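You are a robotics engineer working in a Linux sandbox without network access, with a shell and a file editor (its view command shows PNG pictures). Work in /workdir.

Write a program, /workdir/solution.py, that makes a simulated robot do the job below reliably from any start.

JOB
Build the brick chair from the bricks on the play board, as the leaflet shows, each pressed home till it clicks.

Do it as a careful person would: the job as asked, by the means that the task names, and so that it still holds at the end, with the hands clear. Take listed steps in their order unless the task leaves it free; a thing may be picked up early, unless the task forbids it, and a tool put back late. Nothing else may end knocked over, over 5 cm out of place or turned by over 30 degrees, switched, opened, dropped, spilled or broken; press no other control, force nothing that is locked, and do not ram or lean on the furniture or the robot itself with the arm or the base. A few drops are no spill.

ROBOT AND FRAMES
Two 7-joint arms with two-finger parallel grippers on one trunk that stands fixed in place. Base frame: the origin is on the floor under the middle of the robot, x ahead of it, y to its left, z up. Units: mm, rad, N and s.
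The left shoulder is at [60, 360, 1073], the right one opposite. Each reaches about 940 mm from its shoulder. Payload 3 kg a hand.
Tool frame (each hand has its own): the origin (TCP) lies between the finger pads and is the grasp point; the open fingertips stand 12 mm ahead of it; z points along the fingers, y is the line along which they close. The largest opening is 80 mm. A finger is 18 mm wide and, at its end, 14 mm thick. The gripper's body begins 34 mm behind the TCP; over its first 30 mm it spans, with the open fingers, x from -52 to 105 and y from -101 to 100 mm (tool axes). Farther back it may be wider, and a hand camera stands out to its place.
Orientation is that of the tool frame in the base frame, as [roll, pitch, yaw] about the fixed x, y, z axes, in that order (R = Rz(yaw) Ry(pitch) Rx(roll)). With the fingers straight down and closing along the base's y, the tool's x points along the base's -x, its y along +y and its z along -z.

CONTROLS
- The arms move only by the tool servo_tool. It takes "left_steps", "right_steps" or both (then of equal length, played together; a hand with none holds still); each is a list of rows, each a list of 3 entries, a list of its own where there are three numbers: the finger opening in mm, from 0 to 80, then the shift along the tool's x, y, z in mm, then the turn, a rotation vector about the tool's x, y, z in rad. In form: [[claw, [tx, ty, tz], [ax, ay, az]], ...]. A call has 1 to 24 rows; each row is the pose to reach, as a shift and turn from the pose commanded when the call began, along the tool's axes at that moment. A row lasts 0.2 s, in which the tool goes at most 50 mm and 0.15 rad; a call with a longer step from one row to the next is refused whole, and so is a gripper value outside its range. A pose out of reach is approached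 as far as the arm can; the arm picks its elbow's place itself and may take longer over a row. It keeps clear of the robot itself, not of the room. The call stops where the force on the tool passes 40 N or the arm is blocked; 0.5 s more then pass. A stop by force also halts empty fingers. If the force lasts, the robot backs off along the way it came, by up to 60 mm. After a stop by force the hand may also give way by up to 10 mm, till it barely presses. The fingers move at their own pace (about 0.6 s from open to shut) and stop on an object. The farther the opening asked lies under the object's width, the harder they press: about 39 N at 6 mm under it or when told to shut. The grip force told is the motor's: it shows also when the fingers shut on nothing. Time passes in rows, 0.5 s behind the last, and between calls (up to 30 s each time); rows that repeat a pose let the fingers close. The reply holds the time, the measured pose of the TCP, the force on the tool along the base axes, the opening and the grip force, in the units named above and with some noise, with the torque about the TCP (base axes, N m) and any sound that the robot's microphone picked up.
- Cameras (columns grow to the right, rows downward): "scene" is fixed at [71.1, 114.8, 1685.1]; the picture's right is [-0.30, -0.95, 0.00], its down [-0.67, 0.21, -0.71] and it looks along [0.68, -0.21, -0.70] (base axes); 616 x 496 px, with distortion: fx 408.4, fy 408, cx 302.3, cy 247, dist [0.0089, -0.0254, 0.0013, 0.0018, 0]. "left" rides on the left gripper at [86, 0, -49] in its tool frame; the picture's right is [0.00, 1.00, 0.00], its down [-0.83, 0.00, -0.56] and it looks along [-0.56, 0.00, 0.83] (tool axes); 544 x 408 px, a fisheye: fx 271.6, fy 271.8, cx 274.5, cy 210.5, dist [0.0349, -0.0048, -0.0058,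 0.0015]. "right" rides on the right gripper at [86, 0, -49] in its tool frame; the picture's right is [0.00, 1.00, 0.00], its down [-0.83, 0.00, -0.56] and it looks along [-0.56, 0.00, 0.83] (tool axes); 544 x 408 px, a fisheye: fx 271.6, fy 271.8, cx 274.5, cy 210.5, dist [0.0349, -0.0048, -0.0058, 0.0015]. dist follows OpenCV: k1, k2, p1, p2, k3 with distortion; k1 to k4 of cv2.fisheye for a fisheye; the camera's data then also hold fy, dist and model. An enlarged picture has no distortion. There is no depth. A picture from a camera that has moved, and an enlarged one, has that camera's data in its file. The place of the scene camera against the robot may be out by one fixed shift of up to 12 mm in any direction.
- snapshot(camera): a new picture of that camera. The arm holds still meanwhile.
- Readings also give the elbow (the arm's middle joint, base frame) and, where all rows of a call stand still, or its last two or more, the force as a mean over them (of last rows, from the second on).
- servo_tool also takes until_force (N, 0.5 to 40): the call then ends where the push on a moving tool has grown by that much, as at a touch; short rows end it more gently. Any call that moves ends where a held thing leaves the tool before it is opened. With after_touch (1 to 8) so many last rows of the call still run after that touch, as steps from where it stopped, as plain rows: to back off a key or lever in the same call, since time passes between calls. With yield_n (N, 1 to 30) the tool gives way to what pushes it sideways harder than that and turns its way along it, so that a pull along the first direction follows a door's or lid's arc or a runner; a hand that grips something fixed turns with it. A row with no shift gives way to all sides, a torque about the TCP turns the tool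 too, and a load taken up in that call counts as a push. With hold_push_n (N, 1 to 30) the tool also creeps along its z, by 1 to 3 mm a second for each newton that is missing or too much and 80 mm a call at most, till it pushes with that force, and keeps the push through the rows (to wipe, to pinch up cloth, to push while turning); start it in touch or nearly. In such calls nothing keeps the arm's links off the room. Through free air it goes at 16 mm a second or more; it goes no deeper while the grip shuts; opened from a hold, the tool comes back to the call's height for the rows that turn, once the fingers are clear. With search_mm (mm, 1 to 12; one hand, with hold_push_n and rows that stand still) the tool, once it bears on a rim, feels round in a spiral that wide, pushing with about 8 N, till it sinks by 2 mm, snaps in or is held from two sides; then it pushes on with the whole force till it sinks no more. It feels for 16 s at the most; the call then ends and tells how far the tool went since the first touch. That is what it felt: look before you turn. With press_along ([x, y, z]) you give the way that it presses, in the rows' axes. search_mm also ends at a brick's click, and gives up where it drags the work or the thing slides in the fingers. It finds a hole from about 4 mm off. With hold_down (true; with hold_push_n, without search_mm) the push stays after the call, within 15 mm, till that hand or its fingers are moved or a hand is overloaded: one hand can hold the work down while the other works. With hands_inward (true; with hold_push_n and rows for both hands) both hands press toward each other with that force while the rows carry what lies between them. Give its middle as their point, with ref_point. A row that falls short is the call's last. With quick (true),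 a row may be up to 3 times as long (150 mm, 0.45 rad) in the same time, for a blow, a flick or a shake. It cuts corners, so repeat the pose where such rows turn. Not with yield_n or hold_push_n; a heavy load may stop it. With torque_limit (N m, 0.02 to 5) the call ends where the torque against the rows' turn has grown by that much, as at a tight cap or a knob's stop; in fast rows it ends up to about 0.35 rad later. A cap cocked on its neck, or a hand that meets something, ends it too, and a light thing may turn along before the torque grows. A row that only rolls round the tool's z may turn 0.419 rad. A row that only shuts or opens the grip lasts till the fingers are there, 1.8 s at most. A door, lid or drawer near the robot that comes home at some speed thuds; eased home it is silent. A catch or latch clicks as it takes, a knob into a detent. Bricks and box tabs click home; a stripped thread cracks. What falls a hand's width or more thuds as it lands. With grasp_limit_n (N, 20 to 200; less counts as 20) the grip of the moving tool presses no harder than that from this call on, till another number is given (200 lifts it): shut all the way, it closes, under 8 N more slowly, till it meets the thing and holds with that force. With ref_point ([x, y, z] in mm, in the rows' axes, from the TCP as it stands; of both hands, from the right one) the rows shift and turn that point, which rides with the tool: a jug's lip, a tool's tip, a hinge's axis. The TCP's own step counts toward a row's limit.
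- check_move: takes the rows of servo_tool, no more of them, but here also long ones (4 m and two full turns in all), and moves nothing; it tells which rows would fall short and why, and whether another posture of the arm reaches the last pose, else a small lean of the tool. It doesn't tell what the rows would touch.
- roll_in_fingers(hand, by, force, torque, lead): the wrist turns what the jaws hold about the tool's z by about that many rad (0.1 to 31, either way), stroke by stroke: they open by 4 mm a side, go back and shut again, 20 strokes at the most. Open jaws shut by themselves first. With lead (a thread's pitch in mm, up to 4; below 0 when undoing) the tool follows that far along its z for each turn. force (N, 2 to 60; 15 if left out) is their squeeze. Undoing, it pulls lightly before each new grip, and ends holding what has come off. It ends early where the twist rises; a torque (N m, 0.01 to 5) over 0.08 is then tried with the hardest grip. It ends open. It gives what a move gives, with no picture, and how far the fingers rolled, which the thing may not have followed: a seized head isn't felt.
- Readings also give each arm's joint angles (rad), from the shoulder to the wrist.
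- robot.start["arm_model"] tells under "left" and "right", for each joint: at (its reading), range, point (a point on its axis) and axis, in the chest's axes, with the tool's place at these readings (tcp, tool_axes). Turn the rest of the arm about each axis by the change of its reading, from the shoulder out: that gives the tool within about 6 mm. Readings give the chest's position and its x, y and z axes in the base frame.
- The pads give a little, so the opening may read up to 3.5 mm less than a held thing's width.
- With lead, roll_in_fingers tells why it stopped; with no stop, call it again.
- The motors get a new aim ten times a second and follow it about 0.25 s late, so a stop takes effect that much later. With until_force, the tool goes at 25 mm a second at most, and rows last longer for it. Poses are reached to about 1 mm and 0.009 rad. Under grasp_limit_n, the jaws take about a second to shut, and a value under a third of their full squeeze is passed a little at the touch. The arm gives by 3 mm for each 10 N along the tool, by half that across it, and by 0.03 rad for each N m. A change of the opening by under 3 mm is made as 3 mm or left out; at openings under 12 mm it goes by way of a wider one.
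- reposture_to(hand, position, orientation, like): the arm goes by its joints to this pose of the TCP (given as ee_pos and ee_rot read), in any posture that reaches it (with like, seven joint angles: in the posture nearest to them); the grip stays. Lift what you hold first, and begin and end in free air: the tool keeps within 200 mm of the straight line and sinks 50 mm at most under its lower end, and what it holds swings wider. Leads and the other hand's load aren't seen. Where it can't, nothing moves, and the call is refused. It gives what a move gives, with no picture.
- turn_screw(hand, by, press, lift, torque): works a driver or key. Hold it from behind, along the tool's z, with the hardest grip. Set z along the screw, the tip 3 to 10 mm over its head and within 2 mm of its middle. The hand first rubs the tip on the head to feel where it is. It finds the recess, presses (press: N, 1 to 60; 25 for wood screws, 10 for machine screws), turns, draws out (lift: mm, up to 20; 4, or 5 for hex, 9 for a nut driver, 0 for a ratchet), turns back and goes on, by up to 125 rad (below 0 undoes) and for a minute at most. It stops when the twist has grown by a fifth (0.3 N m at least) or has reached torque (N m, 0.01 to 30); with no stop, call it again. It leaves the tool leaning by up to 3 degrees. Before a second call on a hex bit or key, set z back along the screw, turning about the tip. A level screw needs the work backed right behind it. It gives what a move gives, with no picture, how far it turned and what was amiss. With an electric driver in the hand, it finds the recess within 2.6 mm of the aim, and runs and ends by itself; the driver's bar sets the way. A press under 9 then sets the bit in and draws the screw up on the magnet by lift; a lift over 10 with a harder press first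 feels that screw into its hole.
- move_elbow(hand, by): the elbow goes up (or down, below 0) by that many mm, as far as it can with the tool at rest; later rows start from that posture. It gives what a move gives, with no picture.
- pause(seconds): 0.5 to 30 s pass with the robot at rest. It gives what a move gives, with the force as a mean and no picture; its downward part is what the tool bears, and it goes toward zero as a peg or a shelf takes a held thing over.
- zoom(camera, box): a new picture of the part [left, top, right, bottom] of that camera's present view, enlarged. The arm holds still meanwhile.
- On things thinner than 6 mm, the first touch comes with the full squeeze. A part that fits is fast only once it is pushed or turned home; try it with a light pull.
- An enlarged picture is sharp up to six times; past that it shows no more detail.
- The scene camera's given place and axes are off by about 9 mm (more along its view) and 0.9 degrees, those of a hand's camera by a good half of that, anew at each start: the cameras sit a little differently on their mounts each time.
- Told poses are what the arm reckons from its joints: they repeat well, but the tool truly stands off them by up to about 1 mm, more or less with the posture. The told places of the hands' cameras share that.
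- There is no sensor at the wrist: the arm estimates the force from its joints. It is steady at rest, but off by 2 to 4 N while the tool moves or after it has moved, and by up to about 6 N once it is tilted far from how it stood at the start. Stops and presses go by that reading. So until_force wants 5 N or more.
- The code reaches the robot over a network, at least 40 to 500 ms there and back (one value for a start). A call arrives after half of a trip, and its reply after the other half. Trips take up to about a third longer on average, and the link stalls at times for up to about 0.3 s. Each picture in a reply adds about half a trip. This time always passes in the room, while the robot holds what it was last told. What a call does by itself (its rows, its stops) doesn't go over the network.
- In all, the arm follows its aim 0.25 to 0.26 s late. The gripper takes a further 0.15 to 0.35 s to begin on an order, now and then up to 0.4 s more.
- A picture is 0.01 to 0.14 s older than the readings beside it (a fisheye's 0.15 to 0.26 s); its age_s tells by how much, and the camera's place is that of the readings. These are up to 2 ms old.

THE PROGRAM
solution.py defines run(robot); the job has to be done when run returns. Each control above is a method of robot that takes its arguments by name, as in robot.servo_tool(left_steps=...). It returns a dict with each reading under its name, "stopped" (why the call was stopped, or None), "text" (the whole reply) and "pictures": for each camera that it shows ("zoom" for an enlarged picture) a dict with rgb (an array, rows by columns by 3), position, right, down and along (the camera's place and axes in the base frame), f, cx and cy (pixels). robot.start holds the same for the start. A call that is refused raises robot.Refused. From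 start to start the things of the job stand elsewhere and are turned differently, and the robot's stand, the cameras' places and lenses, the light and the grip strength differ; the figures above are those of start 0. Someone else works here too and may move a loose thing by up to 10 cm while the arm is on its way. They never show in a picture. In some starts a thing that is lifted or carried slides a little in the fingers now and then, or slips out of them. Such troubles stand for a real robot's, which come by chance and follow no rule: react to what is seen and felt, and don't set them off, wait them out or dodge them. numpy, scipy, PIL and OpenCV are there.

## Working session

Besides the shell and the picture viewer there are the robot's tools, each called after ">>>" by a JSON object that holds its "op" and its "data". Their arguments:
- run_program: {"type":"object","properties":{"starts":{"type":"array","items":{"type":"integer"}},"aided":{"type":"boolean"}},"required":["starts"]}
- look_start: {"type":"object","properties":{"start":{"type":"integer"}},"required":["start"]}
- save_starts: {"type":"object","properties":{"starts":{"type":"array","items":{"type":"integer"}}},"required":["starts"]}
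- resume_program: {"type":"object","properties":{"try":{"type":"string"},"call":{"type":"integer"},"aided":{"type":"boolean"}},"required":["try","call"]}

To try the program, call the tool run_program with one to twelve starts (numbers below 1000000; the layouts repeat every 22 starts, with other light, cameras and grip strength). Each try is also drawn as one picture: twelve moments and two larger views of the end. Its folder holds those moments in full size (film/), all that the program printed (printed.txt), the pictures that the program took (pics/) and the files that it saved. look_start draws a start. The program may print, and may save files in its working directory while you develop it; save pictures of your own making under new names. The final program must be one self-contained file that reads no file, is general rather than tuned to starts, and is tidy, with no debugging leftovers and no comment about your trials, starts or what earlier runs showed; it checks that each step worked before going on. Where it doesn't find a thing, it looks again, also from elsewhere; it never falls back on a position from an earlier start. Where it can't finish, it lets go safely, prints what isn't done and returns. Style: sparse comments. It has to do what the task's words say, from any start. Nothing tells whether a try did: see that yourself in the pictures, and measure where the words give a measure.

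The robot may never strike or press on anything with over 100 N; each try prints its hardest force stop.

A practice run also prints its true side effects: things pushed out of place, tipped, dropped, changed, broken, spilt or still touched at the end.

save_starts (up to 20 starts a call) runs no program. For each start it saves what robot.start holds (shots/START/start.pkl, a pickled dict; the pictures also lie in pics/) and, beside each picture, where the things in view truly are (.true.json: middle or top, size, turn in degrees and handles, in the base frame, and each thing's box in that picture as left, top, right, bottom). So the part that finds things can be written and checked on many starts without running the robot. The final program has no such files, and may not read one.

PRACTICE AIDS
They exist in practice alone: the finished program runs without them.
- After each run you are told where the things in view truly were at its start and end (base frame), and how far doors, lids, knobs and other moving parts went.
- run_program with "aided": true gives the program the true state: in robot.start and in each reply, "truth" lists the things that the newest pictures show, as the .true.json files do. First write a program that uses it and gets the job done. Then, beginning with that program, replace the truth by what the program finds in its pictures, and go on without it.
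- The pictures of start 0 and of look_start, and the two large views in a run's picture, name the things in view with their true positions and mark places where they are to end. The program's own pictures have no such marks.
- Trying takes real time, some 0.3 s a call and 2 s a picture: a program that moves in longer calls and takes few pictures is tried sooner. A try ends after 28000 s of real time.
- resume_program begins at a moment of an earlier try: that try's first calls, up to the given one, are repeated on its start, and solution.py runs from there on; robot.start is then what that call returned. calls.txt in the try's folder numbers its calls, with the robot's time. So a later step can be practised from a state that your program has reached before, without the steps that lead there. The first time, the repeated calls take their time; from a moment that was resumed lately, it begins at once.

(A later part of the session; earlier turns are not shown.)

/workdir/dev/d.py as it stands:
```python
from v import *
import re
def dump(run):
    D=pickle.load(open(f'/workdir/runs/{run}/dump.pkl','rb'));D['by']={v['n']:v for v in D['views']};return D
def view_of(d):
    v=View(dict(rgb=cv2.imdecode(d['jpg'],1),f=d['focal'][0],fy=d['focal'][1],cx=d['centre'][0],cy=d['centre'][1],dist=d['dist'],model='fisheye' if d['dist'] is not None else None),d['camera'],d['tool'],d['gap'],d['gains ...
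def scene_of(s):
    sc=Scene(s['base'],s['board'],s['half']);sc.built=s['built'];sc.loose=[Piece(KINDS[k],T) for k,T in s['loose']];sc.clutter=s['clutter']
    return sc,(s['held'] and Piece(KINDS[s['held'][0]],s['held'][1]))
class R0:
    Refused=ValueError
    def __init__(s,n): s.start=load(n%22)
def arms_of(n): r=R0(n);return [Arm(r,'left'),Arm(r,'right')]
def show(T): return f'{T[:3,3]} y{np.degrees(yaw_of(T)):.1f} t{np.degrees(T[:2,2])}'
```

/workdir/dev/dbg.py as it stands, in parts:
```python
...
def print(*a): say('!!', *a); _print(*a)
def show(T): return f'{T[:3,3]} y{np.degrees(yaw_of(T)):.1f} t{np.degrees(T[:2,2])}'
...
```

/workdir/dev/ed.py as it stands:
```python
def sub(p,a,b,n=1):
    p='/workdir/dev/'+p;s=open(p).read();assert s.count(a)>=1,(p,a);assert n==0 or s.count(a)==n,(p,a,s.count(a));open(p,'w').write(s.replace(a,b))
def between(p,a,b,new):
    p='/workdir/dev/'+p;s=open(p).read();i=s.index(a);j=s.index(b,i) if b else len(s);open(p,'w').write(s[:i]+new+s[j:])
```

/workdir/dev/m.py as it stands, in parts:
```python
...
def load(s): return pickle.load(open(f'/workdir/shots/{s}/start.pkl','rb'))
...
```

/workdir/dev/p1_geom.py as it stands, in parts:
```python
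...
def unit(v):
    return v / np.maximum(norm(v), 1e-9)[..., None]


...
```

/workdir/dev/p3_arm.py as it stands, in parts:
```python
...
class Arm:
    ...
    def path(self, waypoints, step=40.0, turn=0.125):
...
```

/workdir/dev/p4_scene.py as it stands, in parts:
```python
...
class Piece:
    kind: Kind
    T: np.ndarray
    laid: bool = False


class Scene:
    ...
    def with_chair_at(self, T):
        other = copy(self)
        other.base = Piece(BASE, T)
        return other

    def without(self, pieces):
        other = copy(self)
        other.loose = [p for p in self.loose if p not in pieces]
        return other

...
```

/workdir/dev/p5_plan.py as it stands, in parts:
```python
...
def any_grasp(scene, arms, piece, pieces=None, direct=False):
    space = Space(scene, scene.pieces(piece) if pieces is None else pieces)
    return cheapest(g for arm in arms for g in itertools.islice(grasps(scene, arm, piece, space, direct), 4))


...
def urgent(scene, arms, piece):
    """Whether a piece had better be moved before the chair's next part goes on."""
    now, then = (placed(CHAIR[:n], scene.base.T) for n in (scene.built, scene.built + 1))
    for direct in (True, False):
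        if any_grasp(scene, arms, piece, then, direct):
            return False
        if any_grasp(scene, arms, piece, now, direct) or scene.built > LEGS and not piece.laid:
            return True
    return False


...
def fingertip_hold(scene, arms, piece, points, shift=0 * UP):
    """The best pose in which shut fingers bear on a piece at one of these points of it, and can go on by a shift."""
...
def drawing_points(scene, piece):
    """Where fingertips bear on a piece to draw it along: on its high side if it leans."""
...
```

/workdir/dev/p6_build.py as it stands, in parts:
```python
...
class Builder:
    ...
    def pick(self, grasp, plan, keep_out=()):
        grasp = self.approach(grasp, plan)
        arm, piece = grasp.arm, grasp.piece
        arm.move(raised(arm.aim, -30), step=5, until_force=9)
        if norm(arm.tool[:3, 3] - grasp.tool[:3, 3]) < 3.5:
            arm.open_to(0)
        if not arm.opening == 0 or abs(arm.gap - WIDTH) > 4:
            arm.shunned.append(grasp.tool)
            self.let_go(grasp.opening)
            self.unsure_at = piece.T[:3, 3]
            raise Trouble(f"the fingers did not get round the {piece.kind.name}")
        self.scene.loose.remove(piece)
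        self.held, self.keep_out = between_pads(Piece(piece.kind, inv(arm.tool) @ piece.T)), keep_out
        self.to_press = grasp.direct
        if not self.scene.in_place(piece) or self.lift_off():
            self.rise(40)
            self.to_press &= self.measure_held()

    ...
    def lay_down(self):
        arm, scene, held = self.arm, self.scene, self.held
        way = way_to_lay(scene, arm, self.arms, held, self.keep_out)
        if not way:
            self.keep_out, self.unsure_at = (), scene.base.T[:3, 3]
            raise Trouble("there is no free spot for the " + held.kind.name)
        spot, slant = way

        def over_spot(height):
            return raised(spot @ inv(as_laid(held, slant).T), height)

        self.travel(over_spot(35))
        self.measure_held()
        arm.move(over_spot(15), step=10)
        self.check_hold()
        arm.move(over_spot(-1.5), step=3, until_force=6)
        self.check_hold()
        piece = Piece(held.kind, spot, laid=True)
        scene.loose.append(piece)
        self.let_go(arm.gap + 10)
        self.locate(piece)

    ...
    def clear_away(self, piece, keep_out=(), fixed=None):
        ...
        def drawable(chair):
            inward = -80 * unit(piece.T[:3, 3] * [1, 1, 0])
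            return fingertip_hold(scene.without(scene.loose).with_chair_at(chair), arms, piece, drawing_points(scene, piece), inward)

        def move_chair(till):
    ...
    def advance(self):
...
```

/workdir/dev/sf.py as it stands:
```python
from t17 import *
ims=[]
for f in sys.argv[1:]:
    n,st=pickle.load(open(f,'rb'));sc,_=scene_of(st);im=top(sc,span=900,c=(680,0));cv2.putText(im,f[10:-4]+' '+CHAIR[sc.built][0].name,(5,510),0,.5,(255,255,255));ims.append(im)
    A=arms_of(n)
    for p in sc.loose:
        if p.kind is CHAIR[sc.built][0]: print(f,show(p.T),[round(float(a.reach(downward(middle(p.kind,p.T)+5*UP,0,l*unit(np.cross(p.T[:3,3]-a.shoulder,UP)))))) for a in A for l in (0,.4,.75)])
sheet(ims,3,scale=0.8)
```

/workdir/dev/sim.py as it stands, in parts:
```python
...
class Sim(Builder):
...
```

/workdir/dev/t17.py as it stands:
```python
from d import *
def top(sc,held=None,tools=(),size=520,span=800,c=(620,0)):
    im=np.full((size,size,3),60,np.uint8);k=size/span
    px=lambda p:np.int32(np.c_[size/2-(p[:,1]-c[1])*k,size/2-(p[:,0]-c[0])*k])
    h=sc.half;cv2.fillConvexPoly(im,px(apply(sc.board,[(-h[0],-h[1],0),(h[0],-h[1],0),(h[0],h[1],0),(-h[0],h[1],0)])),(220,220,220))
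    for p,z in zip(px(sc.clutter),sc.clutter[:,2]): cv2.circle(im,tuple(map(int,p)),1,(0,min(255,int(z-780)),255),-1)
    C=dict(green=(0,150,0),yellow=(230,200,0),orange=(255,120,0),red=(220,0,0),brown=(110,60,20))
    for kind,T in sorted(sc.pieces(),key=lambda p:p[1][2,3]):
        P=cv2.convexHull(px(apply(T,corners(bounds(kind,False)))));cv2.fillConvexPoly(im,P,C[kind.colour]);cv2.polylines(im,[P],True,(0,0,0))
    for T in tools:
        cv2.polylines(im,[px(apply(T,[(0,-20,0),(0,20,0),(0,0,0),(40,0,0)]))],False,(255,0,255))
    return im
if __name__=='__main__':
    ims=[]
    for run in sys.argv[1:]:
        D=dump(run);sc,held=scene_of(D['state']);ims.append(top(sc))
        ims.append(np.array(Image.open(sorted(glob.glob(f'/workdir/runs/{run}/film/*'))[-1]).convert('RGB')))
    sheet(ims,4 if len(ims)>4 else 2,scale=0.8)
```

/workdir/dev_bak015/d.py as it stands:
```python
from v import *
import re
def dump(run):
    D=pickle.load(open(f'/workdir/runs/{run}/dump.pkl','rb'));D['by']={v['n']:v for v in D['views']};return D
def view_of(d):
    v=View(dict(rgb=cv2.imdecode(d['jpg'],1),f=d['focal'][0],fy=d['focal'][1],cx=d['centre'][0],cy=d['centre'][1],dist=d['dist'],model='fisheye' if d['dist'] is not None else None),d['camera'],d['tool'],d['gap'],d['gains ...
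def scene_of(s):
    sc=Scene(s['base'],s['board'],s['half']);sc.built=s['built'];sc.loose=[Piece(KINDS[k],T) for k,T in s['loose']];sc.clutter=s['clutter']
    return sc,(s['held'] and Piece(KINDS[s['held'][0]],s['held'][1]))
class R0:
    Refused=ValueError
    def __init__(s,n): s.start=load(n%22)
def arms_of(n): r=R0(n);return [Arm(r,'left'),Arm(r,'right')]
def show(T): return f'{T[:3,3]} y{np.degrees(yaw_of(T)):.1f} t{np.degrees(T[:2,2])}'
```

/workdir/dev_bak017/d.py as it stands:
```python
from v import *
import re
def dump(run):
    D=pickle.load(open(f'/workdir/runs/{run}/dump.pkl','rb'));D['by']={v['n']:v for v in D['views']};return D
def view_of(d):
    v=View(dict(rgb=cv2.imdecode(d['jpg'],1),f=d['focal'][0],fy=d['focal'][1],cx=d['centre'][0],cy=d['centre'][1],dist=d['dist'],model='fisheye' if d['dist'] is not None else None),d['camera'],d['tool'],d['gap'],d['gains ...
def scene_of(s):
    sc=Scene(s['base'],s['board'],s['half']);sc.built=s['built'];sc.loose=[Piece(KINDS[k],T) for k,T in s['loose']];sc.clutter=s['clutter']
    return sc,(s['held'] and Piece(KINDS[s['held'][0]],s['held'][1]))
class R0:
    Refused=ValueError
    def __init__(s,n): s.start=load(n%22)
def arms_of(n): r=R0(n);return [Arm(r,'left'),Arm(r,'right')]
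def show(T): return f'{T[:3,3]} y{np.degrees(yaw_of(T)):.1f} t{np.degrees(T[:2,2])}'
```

>>> {"op": "run_program", "data": {"starts": [133,134,135,136,137,138,139,140,141,142]}}

```text
start 133: the program ran to its end; ended at 857 s after 631 calls; force stops 0; side effects: none; picture: runs/022_start133/film.png
truly, at the start (base frame, mm): green base plate middle [491.0, 61.0, 794.0], turned -92.0 degrees; brown two-by-two brick middle [599.0, 82.0, 801.0], turned 147.0 degrees; brown two-by-two brick middle [552.0, -34.0, 801.0], turned -134.0 degrees; brown two-by-two brick middle [645.0, -9.0, 801.0], turned -150.0 degrees; brown two-by-two brick middle [671.0, 87.0, 801.0], turned 74.0 degrees; yellow two-by-eight brick middle [547.0, -191.0, 801.0], turned 86.0 degrees; yellow two-by-eight brick middle [529.0, 162.0, 801.0], turned 1.0 degrees; red two-by-six building plate middle [625.0, 241.0, 794.0], turned 89.0 degrees; red two-by-six building plate middle [684.0, 185.0, 794.0], turned 90.0 degrees; yellow two-by-two brick middle [393.0, -121.0, 796.0], turned -84.0 degrees; yellow two-by-two brick middle [410.0, 283.0, 797.0], turned 20.0 degrees; orange two-by-six building plate middle [678.0, 338.0, 785.0], turned 0.0 degrees; yellow two-by-two brick middle [774.0, 155.0, 797.0], turned -103.0 degrees; yellow two-by-two brick middle [629.0, -157.0, 801.0], turned -168.0 degrees; orange two-by-six brick middle [550.0, 300.0, 801.0], turned 75.0 degrees; storage box left latch middle [769.0, -236.0, 926.0], turned to -0.0 degrees (shut 0.0, open 120.0)
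truly, at the end (base frame, mm): green base plate middle [504.0, 57.0, 794.0], turned -93.0 degrees; brown two-by-two brick middle [550.0, 23.0, 807.0], turned 87.0 degrees; brown two-by-two brick middle [457.0, 91.0, 807.0], turned -93.0 degrees; brown two-by-two brick middle [553.0, 86.0, 807.0], turned 177.0 degrees; brown two-by-two brick middle [454.0, 27.0, 807.0], turned 87.0 degrees; yellow two-by-eight brick middle [502.0, 25.0, 826.0], turned 177.0 degrees; yellow two-by-eight brick middle [505.0, 89.0, 826.0], turned -3.0 degrees; red two-by-six building plate middle [504.0, 57.0, 839.0], turned 87.0 degrees; red two-by-six building plate middle [456.0, 59.0, 839.0], turned 87.0 degrees; yellow two-by-two brick middle [550.0, 23.0, 846.0], turned -3.0 degrees; yellow two-by-two brick middle [553.0, 86.0, 871.0], turned -3.0 degrees; orange two-by-six building plate middle [552.0, 54.0, 858.0], turned -93.0 degrees; yellow two-by-two brick middle [550.0, 23.0, 871.0], turned 177.0 degrees; yellow two-by-two brick middle [553.0, 86.0, 846.0], turned -93.0 degrees; orange two-by-six brick middle [552.0, 55.0, 890.0], turned 87.0 degrees
truly, parts that move: storage box left latch turns from 0 (shut) to 120 (open) degrees: -0 at the start, -0 to -0 on the way, -0 at the end
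The chair is built.

start 134: the program ran to its end; ended at 930 s after 793 calls; force stops 0; side effects: none; picture: runs/022_start134/film.png
truly, at the start (base frame, mm): green base plate middle [620.0, -69.0, 794.0], turned -44.0 degrees; brown two-by-two brick middle [568.0, -3.0, 801.0], turned 112.0 degrees; brown two-by-two brick middle [753.0, -102.0, 801.0], turned 71.0 degrees; brown two-by-two brick middle [552.0, 257.0, 792.0], turned -144.0 degrees; brown two-by-two brick middle [816.0, -184.0, 801.0], turned 61.0 degrees; yellow two-by-eight brick middle [855.0, -115.0, 801.0], turned -32.0 degrees; yellow two-by-eight brick middle [640.0, 216.0, 801.0], turned 5.0 degrees; red two-by-six building plate middle [577.0, 150.0, 794.0], turned 137.0 degrees; red two-by-six building plate middle [742.0, 141.0, 794.0], turned 12.0 degrees; yellow two-by-two brick middle [745.0, -232.0, 801.0], turned -43.0 degrees; yellow two-by-two brick middle [604.0, 41.0, 801.0], turned 177.0 degrees; orange two-by-six building plate middle [423.0, 86.0, 794.0], turned -52.0 degrees; yellow two-by-two brick middle [708.0, -154.0, 801.0], turned 50.0 degrees; yellow two-by-two brick middle [806.0, -256.0, 797.0], turned 121.0 degrees; orange two-by-six brick middle [500.0, 129.0, 801.0], turned 168.0 degrees; tennis ball middle [694.0, 331.0, 813.0], turned -32.0 degrees
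truly, at the end (base frame, mm): green base plate middle [629.0, -76.0, 794.0], turned -42.0 degrees; brown two-by-two brick middle [621.0, -133.0, 807.0], turned 138.0 degrees; brown two-by-two brick middle [685.0, -62.0, 807.0], turned 48.0 degrees; brown two-by-two brick middle [573.0, -91.0, 807.0], turned -132.0 degrees; brown two-by-two brick middle [637.0, -19.0, 807.0], turned 48.0 degrees; yellow two-by-eight brick middle [653.0, -98.0, 826.0], turned 48.0 degrees; yellow two-by-eight brick middle [605.0, -55.0, 826.0], turned -132.0 degrees; red two-by-six building plate middle [661.0, -41.0, 839.0], turned 138.0 degrees; red two-by-six building plate middle [629.0, -76.0, 839.0], turned -42.0 degrees; yellow two-by-two brick middle [573.0, -91.0, 846.0], turned -42.0 degrees; yellow two-by-two brick middle [621.0, -133.0, 871.0], turned 138.0 degrees; orange two-by-six building plate middle [597.0, -112.0, 858.0], turned -42.0 degrees; yellow two-by-two brick middle [621.0, -133.0, 846.0], turned -42.0 degrees; yellow two-by-two brick middle [573.0, -91.0, 871.0], turned 138.0 degrees; orange two-by-six brick middle [597.0, -112.0, 890.0], turned 138.0 degrees; charging stand middle [495.0, 566.0, 826.0], turned -45.0 degrees
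truly, parts that move: storage box left latch turns from 0 (shut) to 120 (open) degrees: -0 at the start, -0 to -0 on the way, -0 at the end
The chair is built.

start 135: the program ran to its end; ended at 840 s after 654 calls; force stops 0; side effects: none; picture: runs/022_start135/film.png
truly, at the start (base frame, mm): green base plate middle [632.0, -197.0, 794.0], turned -56.0 degrees; brown two-by-two brick middle [424.0, -68.0, 801.0], turned 51.0 degrees; brown two-by-two brick middle [774.0, -220.0, 801.0], turned -92.0 degrees; brown two-by-two brick middle [445.0, -3.0, 797.0], turned -61.0 degrees; brown two-by-two brick middle [730.0, -344.0, 801.0], turned 143.0 degrees; yellow two-by-eight brick middle [880.0, -288.0, 801.0], turned 125.0 degrees; yellow two-by-eight brick middle [789.0, 69.0, 798.0], turned -69.0 degrees; red two-by-six building plate middle [721.0, -69.0, 794.0], turned -111.0 degrees; red two-by-six building plate middle [896.0, -120.0, 794.0], turned -77.0 degrees; yellow two-by-two brick middle [726.0, -254.0, 801.0], turned -154.0 degrees; yellow two-by-two brick middle [578.0, -82.0, 801.0], turned -66.0 degrees; orange two-by-six building plate middle [522.0, -129.0, 794.0], turned -39.0 degrees; yellow two-by-two brick middle [786.0, -145.0, 801.0], turned -1.0 degrees; yellow two-by-two brick middle [783.0, -361.0, 801.0], turned -139.0 degrees; orange two-by-six brick middle [632.0, 4.0, 801.0], turned -17.0 degrees; play board middle [706.0, -113.0, 784.0], turned -45.0 degrees
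truly, at the end (base frame, mm): green base plate middle [650.0, -170.0, 794.0], turned -70.0 degrees; brown two-by-two brick middle [594.0, -157.0, 807.0], turned 20.0 degrees; brown two-by-two brick middle [617.0, -217.0, 807.0], turned -160.0 degrees; brown two-by-two brick middle [684.0, -124.0, 807.0], turned -160.0 degrees; brown two-by-two brick middle [707.0, -184.0, 807.0], turned -160.0 degrees; yellow two-by-eight brick middle [639.0, -140.0, 826.0], turned -160.0 degrees; yellow two-by-eight brick middle [662.0, -200.0, 826.0], turned -160.0 degrees; red two-by-six building plate middle [651.0, -170.0, 839.0], turned -70.0 degrees; red two-by-six building plate middle [696.0, -154.0, 839.0], turned -70.0 degrees; yellow two-by-two brick middle [595.0, -157.0, 871.0], turned -160.0 degrees; yellow two-by-two brick middle [617.0, -217.0, 871.0], turned -70.0 degrees; orange two-by-six building plate middle [606.0, -187.0, 858.0], turned -70.0 degrees; yellow two-by-two brick middle [617.0, -217.0, 846.0], turned -70.0 degrees; yellow two-by-two brick middle [595.0, -157.0, 846.0], turned -160.0 degrees; orange two-by-six brick middle [606.0, -187.0, 890.0], turned -70.0 degrees; charging stand middle [530.0, 460.0, 826.0], turned -45.0 degrees
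truly, parts that move: scale tare button slides from 0 (shut) to 2 (open) mm: -0 at the start, -0 to -0 on the way, -0 at the end; storage box left latch turns from 0 (shut) to 120 (open) degrees: -0 at the start, -0 to -0 on the way, -0 at the end
Trying again: the yellow 2x2 brick is not where it was seen
The chair is built.

start 136: the program ran to its end; ended at 943 s after 839 calls; force stops 0; side effects: none; picture: runs/022_start136/film.png
truly, at the start (base frame, mm): green base plate middle [578.0, -27.0, 794.0], turned -46.0 degrees; brown two-by-two brick middle [503.0, 42.0, 801.0], turned -131.0 degrees; brown two-by-two brick middle [473.0, -15.0, 801.0], turned -150.0 degrees; brown two-by-two brick middle [650.0, 185.0, 801.0], turned 64.0 degrees; brown two-by-two brick middle [722.0, 155.0, 801.0], turned 41.0 degrees; yellow two-by-eight brick middle [820.0, -101.0, 801.0], turned 156.0 degrees; yellow two-by-eight brick middle [638.0, 97.0, 801.0], turned 132.0 degrees; red two-by-six building plate middle [531.0, 252.0, 794.0], turned 27.0 degrees; red two-by-six building plate middle [612.0, 239.0, 794.0], turned -137.0 degrees; yellow two-by-two brick middle [773.0, -157.0, 801.0], turned 16.0 degrees; yellow two-by-two brick middle [562.0, 162.0, 801.0], turned 73.0 degrees; orange two-by-six building plate middle [376.0, 107.0, 794.0], turned -72.0 degrees; yellow two-by-two brick middle [735.0, -46.0, 801.0], turned -168.0 degrees; yellow two-by-two brick middle [827.0, 30.0, 801.0], turned -141.0 degrees; orange two-by-six brick middle [459.0, 117.0, 801.0], turned -47.0 degrees; tennis ball middle [663.0, 387.0, 813.0], turned -48.0 degrees
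truly, at the end (base frame, mm): green base plate middle [594.0, -37.0, 794.0], turned -43.0 degrees; brown two-by-two brick middle [650.0, -24.0, 807.0], turned -133.0 degrees; brown two-by-two brick middle [584.0, -94.0, 807.0], turned 137.0 degrees; brown two-by-two brick middle [538.0, -50.0, 807.0], turned 137.0 degrees; brown two-by-two brick middle [604.0, 19.0, 807.0], turned 47.0 degrees; yellow two-by-eight brick middle [571.0, -15.0, 826.0], turned -133.0 degrees; yellow two-by-eight brick middle [617.0, -59.0, 826.0], turned 47.0 degrees; red two-by-six building plate middle [594.0, -37.0, 839.0], turned 137.0 degrees; red two-by-six building plate middle [627.0, -3.0, 839.0], turned -43.0 degrees; yellow two-by-two brick middle [538.0, -50.0, 846.0], turned 47.0 degrees; yellow two-by-two brick middle [584.0, -94.0, 846.0], turned 47.0 degrees; orange two-by-six building plate middle [561.0, -72.0, 858.0], turned -43.0 degrees; yellow two-by-two brick middle [584.0, -94.0, 871.0], turned -133.0 degrees; yellow two-by-two brick middle [538.0, -50.0, 871.0], turned -133.0 degrees; orange two-by-six brick middle [561.0, -72.0, 890.0], turned -43.0 degrees; charging stand middle [460.0, 601.0, 826.0], turned -45.0 degrees
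truly, parts that move: storage box left latch turns from 0 (shut) to 120 (open) degrees: -0 at the start, -0 to -0 on the way, -0 at the end
The chair is built.

start 137: the program ran to its end; ended at 716 s after 643 calls; force stops 0; side effects: none; picture: runs/022_start137/film.png
truly, at the start (base frame, mm): green base plate middle [662.0, -172.0, 794.0], turned -51.0 degrees; brown two-by-two brick middle [729.0, -283.0, 801.0], turned 24.0 degrees; brown two-by-two brick middle [840.0, -286.0, 801.0], turned -115.0 degrees; brown two-by-two brick middle [446.0, -80.0, 797.0], turned 7.0 degrees; brown two-by-two brick middle [780.0, 52.0, 801.0], turned 59.0 degrees; yellow two-by-eight brick middle [921.0, -237.0, 801.0], turned -43.0 degrees; yellow two-by-eight brick middle [714.0, -35.0, 801.0], turned 134.0 degrees; red two-by-six building plate middle [799.0, -5.0, 794.0], turned -133.0 degrees; red two-by-six building plate middle [614.0, 175.0, 791.0], turned -144.0 degrees; yellow two-by-two brick middle [829.0, -168.0, 801.0], turned 69.0 degrees; yellow two-by-two brick middle [687.0, 161.0, 801.0], turned 140.0 degrees; orange two-by-six building plate middle [533.0, 81.0, 793.0], turned 68.0 degrees; yellow two-by-two brick middle [699.0, -334.0, 796.0], turned 154.0 degrees; yellow two-by-two brick middle [794.0, -219.0, 801.0], turned -7.0 degrees; orange two-by-six brick middle [611.0, -58.0, 801.0], turned -120.0 degrees; tennis ball middle [746.0, 236.0, 813.0], turned -25.0 degrees
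truly, at the end (base frame, mm): green base plate middle [676.0, -168.0, 794.0], turned -50.0 degrees; brown two-by-two brick middle [660.0, -223.0, 807.0], turned 40.0 degrees; brown two-by-two brick middle [619.0, -174.0, 807.0], turned -140.0 degrees; brown two-by-two brick middle [734.0, -162.0, 807.0], turned -50.0 degrees; brown two-by-two brick middle [693.0, -113.0, 807.0], turned 40.0 degrees; yellow two-by-eight brick middle [697.0, -193.0, 826.0], turned -140.0 degrees; yellow two-by-eight brick middle [656.0, -144.0, 826.0], turned 40.0 degrees; red two-by-six building plate middle [713.0, -137.0, 839.0], turned -50.0 degrees; red two-by-six building plate middle [676.0, -168.0, 839.0], turned -50.0 degrees; yellow two-by-two brick middle [660.0, -223.0, 871.0], turned -50.0 degrees; yellow two-by-two brick middle [619.0, -174.0, 871.0], turned 130.0 degrees; orange two-by-six building plate middle [640.0, -199.0, 858.0], turned 130.0 degrees; yellow two-by-two brick middle [660.0, -223.0, 846.0], turned 130.0 degrees; yellow two-by-two brick middle [619.0, -174.0, 845.0], turned 40.0 degrees; orange two-by-six brick middle [640.0, -199.0, 890.0], turned -50.0 degrees; charging stand middle [530.0, 460.0, 826.0], turned -45.0 degrees
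truly, parts that move: scale tare button slides from 0 (shut) to 2 (open) mm: -0 at the start, -0 to -0 on the way, -0 at the end; storage box left latch turns from 0 (shut) to 120 (open) degrees: -0 at the start, -0 to -0 on the way, -0 at the end
The chair is built.

start 138: the program ran to its end; ended at 822 s after 667 calls; force stops 0; side effects: none; picture: runs/022_start138/film.png
truly, at the start (base frame, mm): green base plate middle [636.0, -104.0, 794.0], turned -49.0 degrees; brown two-by-two brick middle [515.0, -76.0, 801.0], turned -88.0 degrees; brown two-by-two brick middle [684.0, -171.0, 801.0], turned 136.0 degrees; brown two-by-two brick middle [614.0, -10.0, 801.0], turned 21.0 degrees; brown two-by-two brick middle [805.0, -250.0, 801.0], turned 163.0 degrees; yellow two-by-eight brick middle [887.0, -173.0, 801.0], turned -110.0 degrees; yellow two-by-eight brick middle [897.0, -47.0, 801.0], turned 34.0 degrees; red two-by-six building plate middle [561.0, 132.0, 794.0], turned 175.0 degrees; red two-by-six building plate middle [684.0, 78.0, 794.0], turned 73.0 degrees; yellow two-by-two brick middle [767.0, -300.0, 801.0], turned 157.0 degrees; yellow two-by-two brick middle [782.0, 147.0, 798.0], turned 24.0 degrees; orange two-by-six building plate middle [448.0, 4.0, 794.0], turned 0.0 degrees; yellow two-by-two brick middle [714.0, -24.0, 801.0], turned -64.0 degrees; yellow two-by-two brick middle [774.0, -123.0, 801.0], turned 148.0 degrees; orange two-by-six brick middle [525.0, 46.0, 801.0], turned -50.0 degrees; tennis ball middle [774.0, 321.0, 813.0], turned -38.0 degrees
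truly, at the end (base frame, mm): green base plate middle [650.0, -111.0, 794.0], turned -48.0 degrees; brown two-by-two brick middle [664.0, -55.0, 807.0], turned -48.0 degrees; brown two-by-two brick middle [637.0, -167.0, 807.0], turned 42.0 degrees; brown two-by-two brick middle [707.0, -103.0, 807.0], turned -48.0 degrees; brown two-by-two brick middle [593.0, -120.0, 807.0], turned 132.0 degrees; yellow two-by-eight brick middle [672.0, -135.0, 826.0], turned -138.0 degrees; yellow two-by-eight brick middle [629.0, -88.0, 826.0], turned -138.0 degrees; red two-by-six building plate middle [686.0, -79.0, 839.0], turned 132.0 degrees; red two-by-six building plate middle [650.0, -111.0, 839.0], turned 132.0 degrees; yellow two-by-two brick middle [637.0, -167.0, 846.0], turned 132.0 degrees; yellow two-by-two brick middle [637.0, -168.0, 871.0], turned -48.0 degrees; orange two-by-six building plate middle [615.0, -144.0, 858.0], turned -48.0 degrees; yellow two-by-two brick middle [593.0, -120.0, 871.0], turned 42.0 degrees; yellow two-by-two brick middle [593.0, -120.0, 846.0], turned 42.0 degrees; orange two-by-six brick middle [615.0, -144.0, 890.0], turned -48.0 degrees; charging stand middle [530.0, 531.0, 826.0], turned -45.0 degrees
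truly, parts that move: storage box left latch turns from 0 (shut) to 120 (open) degrees: -0 at the start, -0 to -0 on the way, -0 at the end
The chair is built.

start 139: the program ran to its end; ended at 1075 s after 878 calls; force stops 1, the hardest at 40 N; side effects: none; picture: runs/022_start139/film.png
truly, at the start (base frame, mm): green base plate middle [631.0, -83.0, 794.0], turned -43.0 degrees; brown two-by-two brick middle [575.0, -14.0, 801.0], turned -46.0 degrees; brown two-by-two brick middle [717.0, -241.0, 801.0], turned 58.0 degrees; brown two-by-two brick middle [562.0, 191.0, 801.0], turned 46.0 degrees; brown two-by-two brick middle [770.0, 168.0, 796.0], turned 49.0 degrees; yellow two-by-eight brick middle [841.0, -97.0, 801.0], turned 136.0 degrees; yellow two-by-eight brick middle [715.0, 35.0, 801.0], turned -104.0 degrees; red two-by-six building plate middle [671.0, 166.0, 794.0], turned -161.0 degrees; red two-by-six building plate middle [868.0, 2.0, 794.0], turned -95.0 degrees; yellow two-by-two brick middle [715.0, -135.0, 801.0], turned -131.0 degrees; yellow two-by-two brick middle [412.0, 26.0, 801.0], turned 29.0 degrees; orange two-by-six building plate middle [497.0, -68.0, 793.0], turned 137.0 degrees; yellow two-by-two brick middle [813.0, -195.0, 801.0], turned -28.0 degrees; yellow two-by-two brick middle [655.0, -188.0, 801.0], turned -72.0 degrees; orange two-by-six brick middle [544.0, 71.0, 801.0], turned -12.0 degrees; play board middle [694.0, -12.0, 784.0], turned -42.0 degrees
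truly, at the end (base frame, mm): green base plate middle [642.0, -74.0, 794.0], turned -41.0 degrees; brown two-by-two brick middle [586.0, -90.0, 807.0], turned -131.0 degrees; brown two-by-two brick middle [635.0, -132.0, 807.0], turned 49.0 degrees; brown two-by-two brick middle [698.0, -59.0, 807.0], turned 49.0 degrees; brown two-by-two brick middle [650.0, -17.0, 807.0], turned -41.0 degrees; yellow two-by-eight brick middle [666.0, -95.0, 826.0], turned 49.0 degrees; yellow two-by-eight brick middle [618.0, -53.0, 826.0], turned -131.0 degrees; red two-by-six building plate middle [674.0, -38.0, 839.0], turned 139.0 degrees; red two-by-six building plate middle [642.0, -74.0, 839.0], turned -41.0 degrees; yellow two-by-two brick middle [635.0, -132.0, 871.0], turned 139.0 degrees; yellow two-by-two brick middle [587.0, -90.0, 845.0], turned -41.0 degrees; orange two-by-six building plate middle [611.0, -111.0, 858.0], turned 139.0 degrees; yellow two-by-two brick middle [635.0, -132.0, 846.0], turned -41.0 degrees; yellow two-by-two brick middle [586.0, -90.0, 871.0], turned -41.0 degrees; orange two-by-six brick middle [611.0, -111.0, 890.0], turned -41.0 degrees; charging stand middle [495.0, 566.0, 826.0], turned -45.0 degrees
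truly, parts that move: storage box left latch turns from 0 (shut) to 120 (open) degrees: -0 at the start, -0 to -0 on the way, -0 at the end
Trying again: the orange 2x6 plate lies less handy than it seemed
Trying again: the red 2x6 plate lies less handy than it seemed
Trying again: the yellow 2x8 brick is not where it was seen
Trying again: the yellow 2x2 brick is no longer between the fingers
The chair is built.

start 140: the program ran to its end; ended at 733 s after 577 calls; force stops 0; side effects: none; picture: runs/022_start140/film.png
truly, at the start (base frame, mm): green base plate middle [617.0, -128.0, 794.0], turned -48.0 degrees; brown two-by-two brick middle [530.0, 55.0, 801.0], turned -151.0 degrees; brown two-by-two brick middle [697.0, -197.0, 801.0], turned 134.0 degrees; brown two-by-two brick middle [519.0, -106.0, 801.0], turned 155.0 degrees; brown two-by-two brick middle [605.0, -1.0, 801.0], turned 111.0 degrees; yellow two-by-eight brick middle [841.0, -205.0, 801.0], turned 152.0 degrees; yellow two-by-eight brick middle [741.0, -14.0, 801.0], turned 5.0 degrees; red two-by-six building plate middle [616.0, 214.0, 794.0], turned -15.0 degrees; red two-by-six building plate middle [672.0, 94.0, 794.0], turned 133.0 degrees; yellow two-by-two brick middle [781.0, -291.0, 801.0], turned 145.0 degrees; yellow two-by-two brick middle [643.0, -232.0, 801.0], turned -31.0 degrees; orange two-by-six building plate middle [491.0, -14.0, 794.0], turned 96.0 degrees; yellow two-by-two brick middle [696.0, -315.0, 801.0], turned 91.0 degrees; yellow two-by-two brick middle [752.0, -224.0, 801.0], turned 75.0 degrees; orange two-by-six brick middle [375.0, 2.0, 797.0], turned 47.0 degrees; tennis ball middle [714.0, 301.0, 813.0], turned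 -55.0 degrees
truly, at the end (base frame, mm): green base plate middle [625.0, -130.0, 794.0], turned -47.0 degrees; brown two-by-two brick middle [681.0, -121.0, 807.0], turned -137.0 degrees; brown two-by-two brick middle [568.0, -139.0, 807.0], turned 133.0 degrees; brown two-by-two brick middle [638.0, -74.0, 807.0], turned 133.0 degrees; brown two-by-two brick middle [611.0, -186.0, 807.0], turned 43.0 degrees; yellow two-by-eight brick middle [603.0, -107.0, 826.0], turned -137.0 degrees; yellow two-by-eight brick middle [646.0, -153.0, 826.0], turned 43.0 degrees; red two-by-six building plate middle [660.0, -97.0, 839.0], turned -47.0 degrees; red two-by-six building plate middle [625.0, -130.0, 839.0], turned 133.0 degrees; yellow two-by-two brick middle [611.0, -186.0, 871.0], turned 133.0 degrees; yellow two-by-two brick middle [611.0, -186.0, 846.0], turned -137.0 degrees; orange two-by-six building plate middle [590.0, -163.0, 858.0], turned 133.0 degrees; yellow two-by-two brick middle [568.0, -139.0, 846.0], turned 133.0 degrees; yellow two-by-two brick middle [568.0, -139.0, 871.0], turned -47.0 degrees; orange two-by-six brick middle [590.0, -163.0, 890.0], turned 133.0 degrees; charging stand middle [495.0, 495.0, 826.0], turned -45.0 degrees
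truly, parts that move: storage box left latch turns from 0 (shut) to 120 (open) degrees: -0 at the start, -0 to -0 on the way, -0 at the end
The chair is built.

start 141: the program ran to its end; ended at 868 s after 770 calls; force stops 0; side effects: none; picture: runs/022_start141/film.png
truly, at the start (base frame, mm): green base plate middle [552.0, -106.0, 794.0], turned -17.0 degrees; brown two-by-two brick middle [730.0, 122.0, 801.0], turned -52.0 degrees; brown two-by-two brick middle [658.0, -259.0, 801.0], turned 180.0 degrees; brown two-by-two brick middle [554.0, 94.0, 801.0], turned 15.0 degrees; brown two-by-two brick middle [686.0, -209.0, 801.0], turned -121.0 degrees; yellow two-by-eight brick middle [813.0, -60.0, 801.0], turned -47.0 degrees; yellow two-by-eight brick middle [697.0, -10.0, 801.0], turned -113.0 degrees; red two-by-six building plate middle [470.0, 154.0, 793.0], turned -69.0 degrees; red two-by-six building plate middle [647.0, 110.0, 794.0], turned -27.0 degrees; yellow two-by-two brick middle [767.0, -246.0, 801.0], turned -117.0 degrees; yellow two-by-two brick middle [600.0, 236.0, 801.0], turned -178.0 degrees; orange two-by-six building plate middle [452.0, -17.0, 794.0], turned 140.0 degrees; yellow two-by-two brick middle [774.0, -176.0, 801.0], turned 72.0 degrees; yellow two-by-two brick middle [642.0, -181.0, 801.0], turned 44.0 degrees; orange two-by-six brick middle [463.0, 46.0, 801.0], turned -46.0 degrees; play board middle [651.0, -28.0, 784.0], turned -45.0 degrees
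truly, at the end (base frame, mm): green base plate middle [602.0, -77.0, 794.0], turned -15.0 degrees; brown two-by-two brick middle [621.0, -131.0, 807.0], turned -15.0 degrees; brown two-by-two brick middle [646.0, -39.0, 807.0], turned -105.0 degrees; brown two-by-two brick middle [559.0, -115.0, 807.0], turned -15.0 degrees; brown two-by-two brick middle [584.0, -22.0, 807.0], turned 165.0 degrees; yellow two-by-eight brick middle [572.0, -69.0, 826.0], turned -105.0 degrees; yellow two-by-eight brick middle [633.0, -85.0, 826.0], turned -105.0 degrees; red two-by-six building plate middle [615.0, -31.0, 839.0], turned -15.0 degrees; red two-by-six building plate middle [602.0, -77.0, 839.0], turned -15.0 degrees; yellow two-by-two brick middle [559.0, -115.0, 845.0], turned -105.0 degrees; yellow two-by-two brick middle [621.0, -131.0, 871.0], turned 75.0 degrees; orange two-by-six building plate middle [590.0, -123.0, 858.0], turned 165.0 degrees; yellow two-by-two brick middle [621.0, -132.0, 846.0], turned 75.0 degrees; yellow two-by-two brick middle [559.0, -115.0, 871.0], turned -105.0 degrees; orange two-by-six brick middle [590.0, -123.0, 890.0], turned -15.0 degrees; charging stand middle [459.0, 531.0, 826.0], turned -45.0 degrees
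truly, parts that move: storage box left latch turns from 0 (shut) to 120 (open) degrees: -0 at the start, -0 to -0 on the way, -0 at the end
Trying again: the brown 2x2 brick is not where it was seen
Trying again: the orange 2x6 plate lies less handy than it seemed
The chair is built.

start 142: the program ran to its end; ended at 803 s after 686 calls; force stops 0; side effects: none; picture: runs/022_start142/film.png
truly, at the start (base frame, mm): green base plate middle [584.0, -96.0, 794.0], turned -45.0 degrees; brown two-by-two brick middle [422.0, 97.0, 801.0], turned 68.0 degrees; brown two-by-two brick middle [581.0, -228.0, 792.0], turned 47.0 degrees; brown two-by-two brick middle [638.0, 199.0, 801.0], turned -117.0 degrees; brown two-by-two brick middle [741.0, -111.0, 801.0], turned -60.0 degrees; yellow two-by-eight brick middle [839.0, -171.0, 801.0], turned 45.0 degrees; yellow two-by-eight brick middle [643.0, 28.0, 801.0], turned 133.0 degrees; red two-by-six building plate middle [531.0, 8.0, 794.0], turned -31.0 degrees; red two-by-six building plate middle [627.0, 129.0, 794.0], turned 136.0 degrees; yellow two-by-two brick middle [742.0, -26.0, 801.0], turned -143.0 degrees; yellow two-by-two brick middle [717.0, 164.0, 797.0], turned 135.0 degrees; orange two-by-six building plate middle [388.0, -3.0, 794.0], turned -25.0 degrees; yellow two-by-two brick middle [726.0, -173.0, 801.0], turned -67.0 degrees; yellow two-by-two brick middle [766.0, -237.0, 801.0], turned -43.0 degrees; orange two-by-six brick middle [735.0, 78.0, 801.0], turned -102.0 degrees; tennis ball middle [649.0, 313.0, 813.0], turned -8.0 degrees
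truly, at the end (base frame, mm): green base plate middle [589.0, -100.0, 794.0], turned -43.0 degrees; brown two-by-two brick middle [533.0, -113.0, 807.0], turned 47.0 degrees; brown two-by-two brick middle [580.0, -157.0, 807.0], turned 47.0 degrees; brown two-by-two brick middle [646.0, -87.0, 807.0], turned -133.0 degrees; brown two-by-two brick middle [599.0, -43.0, 807.0], turned -43.0 degrees; yellow two-by-eight brick middle [566.0, -78.0, 826.0], turned 47.0 degrees; yellow two-by-eight brick middle [613.0, -122.0, 826.0], turned 47.0 degrees; red two-by-six building plate middle [589.0, -100.0, 839.0], turned -43.0 degrees; red two-by-six building plate middle [622.0, -65.0, 839.0], turned 137.0 degrees; yellow two-by-two brick middle [533.0, -113.0, 871.0], turned -133.0 degrees; yellow two-by-two brick middle [580.0, -157.0, 871.0], turned 47.0 degrees; orange two-by-six building plate middle [557.0, -135.0, 858.0], turned -43.0 degrees; yellow two-by-two brick middle [580.0, -157.0, 846.0], turned -133.0 degrees; yellow two-by-two brick middle [533.0, -113.0, 846.0], turned -43.0 degrees; orange two-by-six brick middle [557.0, -135.0, 890.0], turned -43.0 degrees; charging stand middle [459.0, 531.0, 826.0], turned -45.0 degrees
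truly, parts that move: storage box left latch turns from 0 (shut) to 120 (open) degrees: -0 at the start, -0 to -0 on the way, -0 at the end
Trying again: the brown 2x2 brick is no longer between the fingers
Trying again: the brown 2x2 brick is not where it was seen
Trying again: the yellow 2x2 brick is no longer between the fingers
Trying again: the yellow 2x2 brick is no longer between the fingers
The chair is built.
```

```bash
cd /workdir; head -5 runs/022_start142/calls.txt | cut -c1-250; grep -c . runs/022_start142/calls.txt; grep -il "click" runs/022_start*/calls.txt | wc -l; grep -c " ok " /tmp/r_new.txt /tmp/r_moved.txt; grep -h FAIL /tmp/r_new.txt /tmp/r_moved.txt | cut -c1-260; ps aux | grep sim.py | head -3
```

```text
1 1.1 s pause
2 2.3 s servo_tool
3 2.4 s zoom
4 3.6 s servo_tool
5 3.7 s zoom
686
0
/tmp/r_new.txt:34
/tmp/r_moved.txt:46
new 314 st 63 FAIL the yellow 2x8 brick would not go on 91s 1 2 3 4 Lo6 Lo6 Dy8 Ly8 5 Lo6 Lo6 Lo6 Lo6 Lo6 Lo6 Lo6 Lo6 Lo6 Lo6 Lo6 Lo6 Lo6 Lo6 Lo6 Lo6 Lo6 Lo6 Lo6 Lo6 Lo6 Lo6 Lo6 Lo6 Lo6 Lo6 Lo6 Lo6 Lo6 Lo6
agent     9044  0.0  0.0   7696  3180 ?        S    20:17   0:00 timeout 2400 python sim.py new range(300,350)
agent     9046  0.0  0.0   7696  3164 ?        S    20:17   0:00 timeout 2400 python sim.py moved range(300,370)
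```

```bash
cd /workdir/dev; cat > t44.py <<'E'
from sim import *
import traceback
n,st=pickle.load(open(sys.argv[1],'rb'));sc,_=scene_of(st);b=Sim(n,sc)
op=Builder.pick
def pick(s,g,plan,keep_out=()):
    print('pick',g.piece.kind.name,show(g.piece.T),g.arm.side,len(keep_out),[f.name for f in traceback.extract_stack()[2:-1]],flush=True);op(s,g,plan,keep_out)
Sim.pick=pick
for k in range(8):
    try: b.advance()
    except Trouble as t: print(t)
print(b.log)
E
export OMP_NUM_THREADS=1; timeout 300 python t44.py /tmp/fail_new_314.pkl; python sf.py /tmp/fail_new_314.pkl
```

```text
pick orange 2x6 plate [535.19 -14.36 786.64] y-60.0 t[0. 0.] left 0 ['fetch', '<genexpr>', 'clear_away', 'take']
pick orange 2x6 plate [535.19 -14.36 786.64] y-60.0 t[0. 0.] left 0 ['fetch', '<genexpr>', 'clear_away', 'take']
pick orange 2x6 plate [535.19 -14.36 786.64] y-60.0 t[0. 0.] left 0 ['fetch', '<genexpr>', 'clear_away', 'take']
pick orange 2x6 plate [535.19 -14.36 786.64] y-60.0 t[0. 0.] left 0 ['fetch', '<genexpr>', 'clear_away', 'take']
['Lo6', 'Lo6', 'Lo6', 'Lo6']
/tmp/fail_new_314.pkl [722.51 -59.3  786.64] y31.4 t[0. 0.] [20, 86, 113, 76, 141, 167]
```

View /workdir/v/a.png

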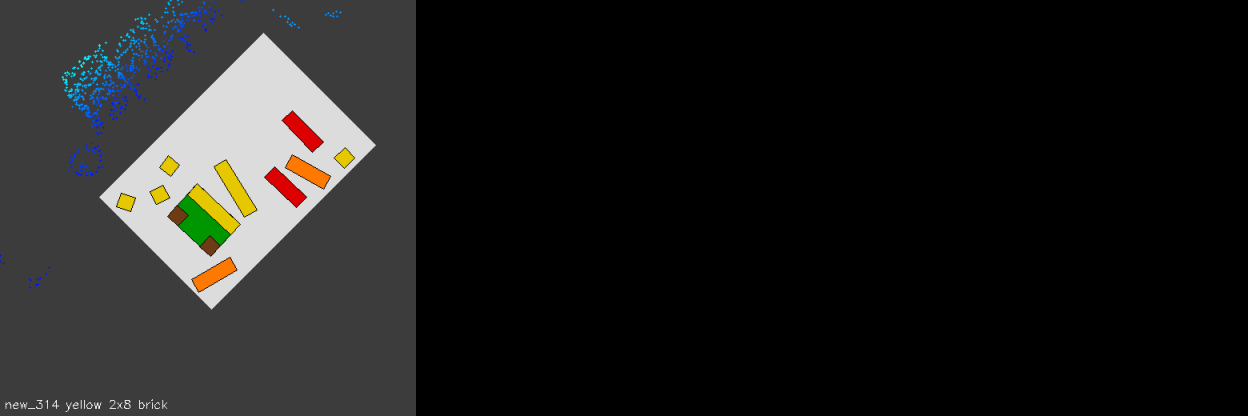

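```bash
cd /workdir/dev; cat > /tmp/e.py <<'E'
import sys;sys.path.insert(0,'/workdir/dev')
from ed import *
sub('p4_scene.py',"    laid: bool = False\n","    times_laid: int = 0\n")
sub('p5_plan.py',"""        if any_grasp(scene, arms, piece, then, direct):
            return False
""","""        if piece.times_laid > 2 or any_grasp(scene, arms, piece, then, direct):
            return False
""")
sub('p5_plan.py',"and not piece.laid:","and not piece.times_laid:")
sub('p6_build.py',"piece = Piece(held.kind, spot, laid=True)","piece = Piece(held.kind, spot, held.times_laid + 1)")
sub('p6_build.py',"        self.to_press = grasp.direct\n","        self.held.times_laid, self.to_press = piece.times_laid, grasp.direct\n")
sub('p6_build.py',"""            inward = -80 * unit(piece.T[:3, 3] * [1, 1, 0])
            return fingertip_hold(scene.without(scene.loose).with_chair_at(chair), arms, piece, drawing_points(scene, piece), inward)
""","""            bare, inward = scene.without(scene.loose).with_chair_at(chair), -80 * unit(piece.T[:3, 3] * [1, 1, 0])
            return fingertip_hold(bare, arms, piece, drawing_points(scene, piece), inward)
""")
E
python /tmp/e.py; grep -n "\.laid\|laid=" p*.py dbg.py sim.py; ./mk.sh; export OMP_NUM_THREADS=1; timeout 500 python sim.py new '[314]'; grep -c " ok " /tmp/r_new.txt /tmp/r_moved.txt; grep -h FAIL /tmp/r_new.txt /tmp/r_moved.txt | cut -c1-260
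```

```text
new 314 st 63 ok 45s 1 2 3 4 Lo6 Lo6 Dy8 Ly8 5 Lo6 Lo6 6 7 Lr6 8 9 10 Lo6 11 12 13 14
/tmp/r_new.txt:34
/tmp/r_moved.txt:49
new 314 st 63 FAIL the yellow 2x8 brick would not go on 91s 1 2 3 4 Lo6 Lo6 Dy8 Ly8 5 Lo6 Lo6 Lo6 Lo6 Lo6 Lo6 Lo6 Lo6 Lo6 Lo6 Lo6 Lo6 Lo6 Lo6 Lo6 Lo6 Lo6 Lo6 Lo6 Lo6 Lo6 Lo6 Lo6 Lo6 Lo6 Lo6 Lo6 Lo6 Lo6 Lo6
```

```bash
cd /workdir; for r in runs/01[5-9]_* runs/02*_*; do n=$(grep -c "no longer between" $r/printed.txt); if [ $n -gt 0 ]; then echo "$r: $(grep -h 'no longer between' $r/printed.txt | sed 's/.*the \(.*\) is no longer.*/\1/' | tr '\n' ';') => $(grep -h 'chair is built\|Not done' $r/printed.txt | cut -c1-80)"; fi; done; ls -d runs/01[5-9]_* runs/02*_* | wc -l; cat dev/tumble.py | head -50
```

```text
runs/015_start18: yellow 2x8 brick; => The chair is built.
runs/015_start54: yellow 2x2 brick; => The chair is built.
runs/016_start14: yellow 2x2 brick;yellow 2x2 brick; => The chair is built.
runs/016_start16: yellow 2x2 brick; => The chair is built.
runs/017_start59: brown 2x2 brick; => The chair is built.
runs/017_start60: brown 2x2 brick; => The chair is built.
runs/017_start66: yellow 2x2 brick;yellow 2x2 brick; => Not done, as no yellow 2x2 brick is to be seen. Still to go on: yellow 2x2 brick
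runs/018_start59: yellow 2x2 brick; => 
runs/018_start66: brown 2x2 brick; => 
runs/018_start68: brown 2x2 brick;yellow 2x2 brick; => 
runs/019_start100: red 2x6 plate;orange 2x6 brick; => The chair is built.
runs/019_start103: yellow 2x8 brick;yellow 2x2 brick; => The chair is built.
runs/019_start104: brown 2x2 brick; => The chair is built.
runs/019_start105: yellow 2x8 brick; => The chair is built.
runs/019_start106: yellow 2x2 brick; => The chair is built.
runs/019_start63: brown 2x2 brick; => 
runs/019_start66: yellow 2x2 brick; => The chair is built.
runs/020_start114: yellow 2x2 brick; => The chair is built.
runs/020_start115: orange 2x6 plate; => The chair is built.
runs/020_start117: brown 2x2 brick; => The chair is built.
runs/020_start118: brown 2x2 brick;red 2x6 plate; => The chair is built.
runs/022_start139: yellow 2x2 brick; => The chair is built.
runs/022_start142: brown 2x2 brick;yellow 2x2 brick;yellow 2x2 brick; => The chair is built.
90


# practice harness: drops square bricks on purpose so that they tumble
_rng = np.random.default_rng(int(_tm.time() * 1000) % 99991)
def _tumble(self):
    h, arm, s = self.held, self.arm, self.scene
    sp = Space(s, s.pieces()); occ = cKDTree(sp.points[:, :2])
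    cs = grid(s.board, s.half - 70, 20).reshape(-1, 3); cs = cs[np.argsort(-np.minimum(occ.query(cs[:, :2])[0], 50) + _rng.uniform(0, 12, len(cs)))]
    lean = _rng.uniform(1.0, 1.3); z = _rng.uniform(65, 100)
    for c in cs[:40]:
        a = np.arctan2(*(c - arm.shoulder)[1::-1]) + _rng.uniform(-.6, .6)
        tool = flat(c + z * UP, a) @ pose(turn=(0, -lean, 0)) @ flat((0, 0, 0), np.pi) @ DOWN
        if arm.reach(tool) > 20 and sp.room(arm, tool, 50, h) > 8:
            try: self.travel(tool)
            except Trouble:
                if not self.held: return
                continue
            say('> TUMBLE', h.kind.name, round(lean, 2), round(z))
            arm.open_to(60); self.held, self.unsure_at = None, c
            return
def _run0(robot):
    b = Builder(robot); b.survey(); b.search(); s = b.scene
    for kind in (LEG, POST, POST, LEG):
        todo = 1 + (_rng.random() < 0.5)
        for _ in range(16):
            if _n[0] > 900: break
            try:
                t = [p for p in s.loose if tumbled(p.T)]
                if b.unsure_at is not None: b.search()
                elif b.held:
                    if todo: todo -= 1; _tumble(b)
                    if b.held: b.lay_down()
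                elif s.missing(): b.search()
                elif t: b.clear_away(t[0])
                elif todo: b.clear_away(cheapest(any_grasp(s, b.arms, p) for p in s.loose if p.kind is kind).piece)
                else: say('> ALL UPRIGHT'); break
            except Trouble as e: print('Trying again:', e)
    b.stand_back()
```

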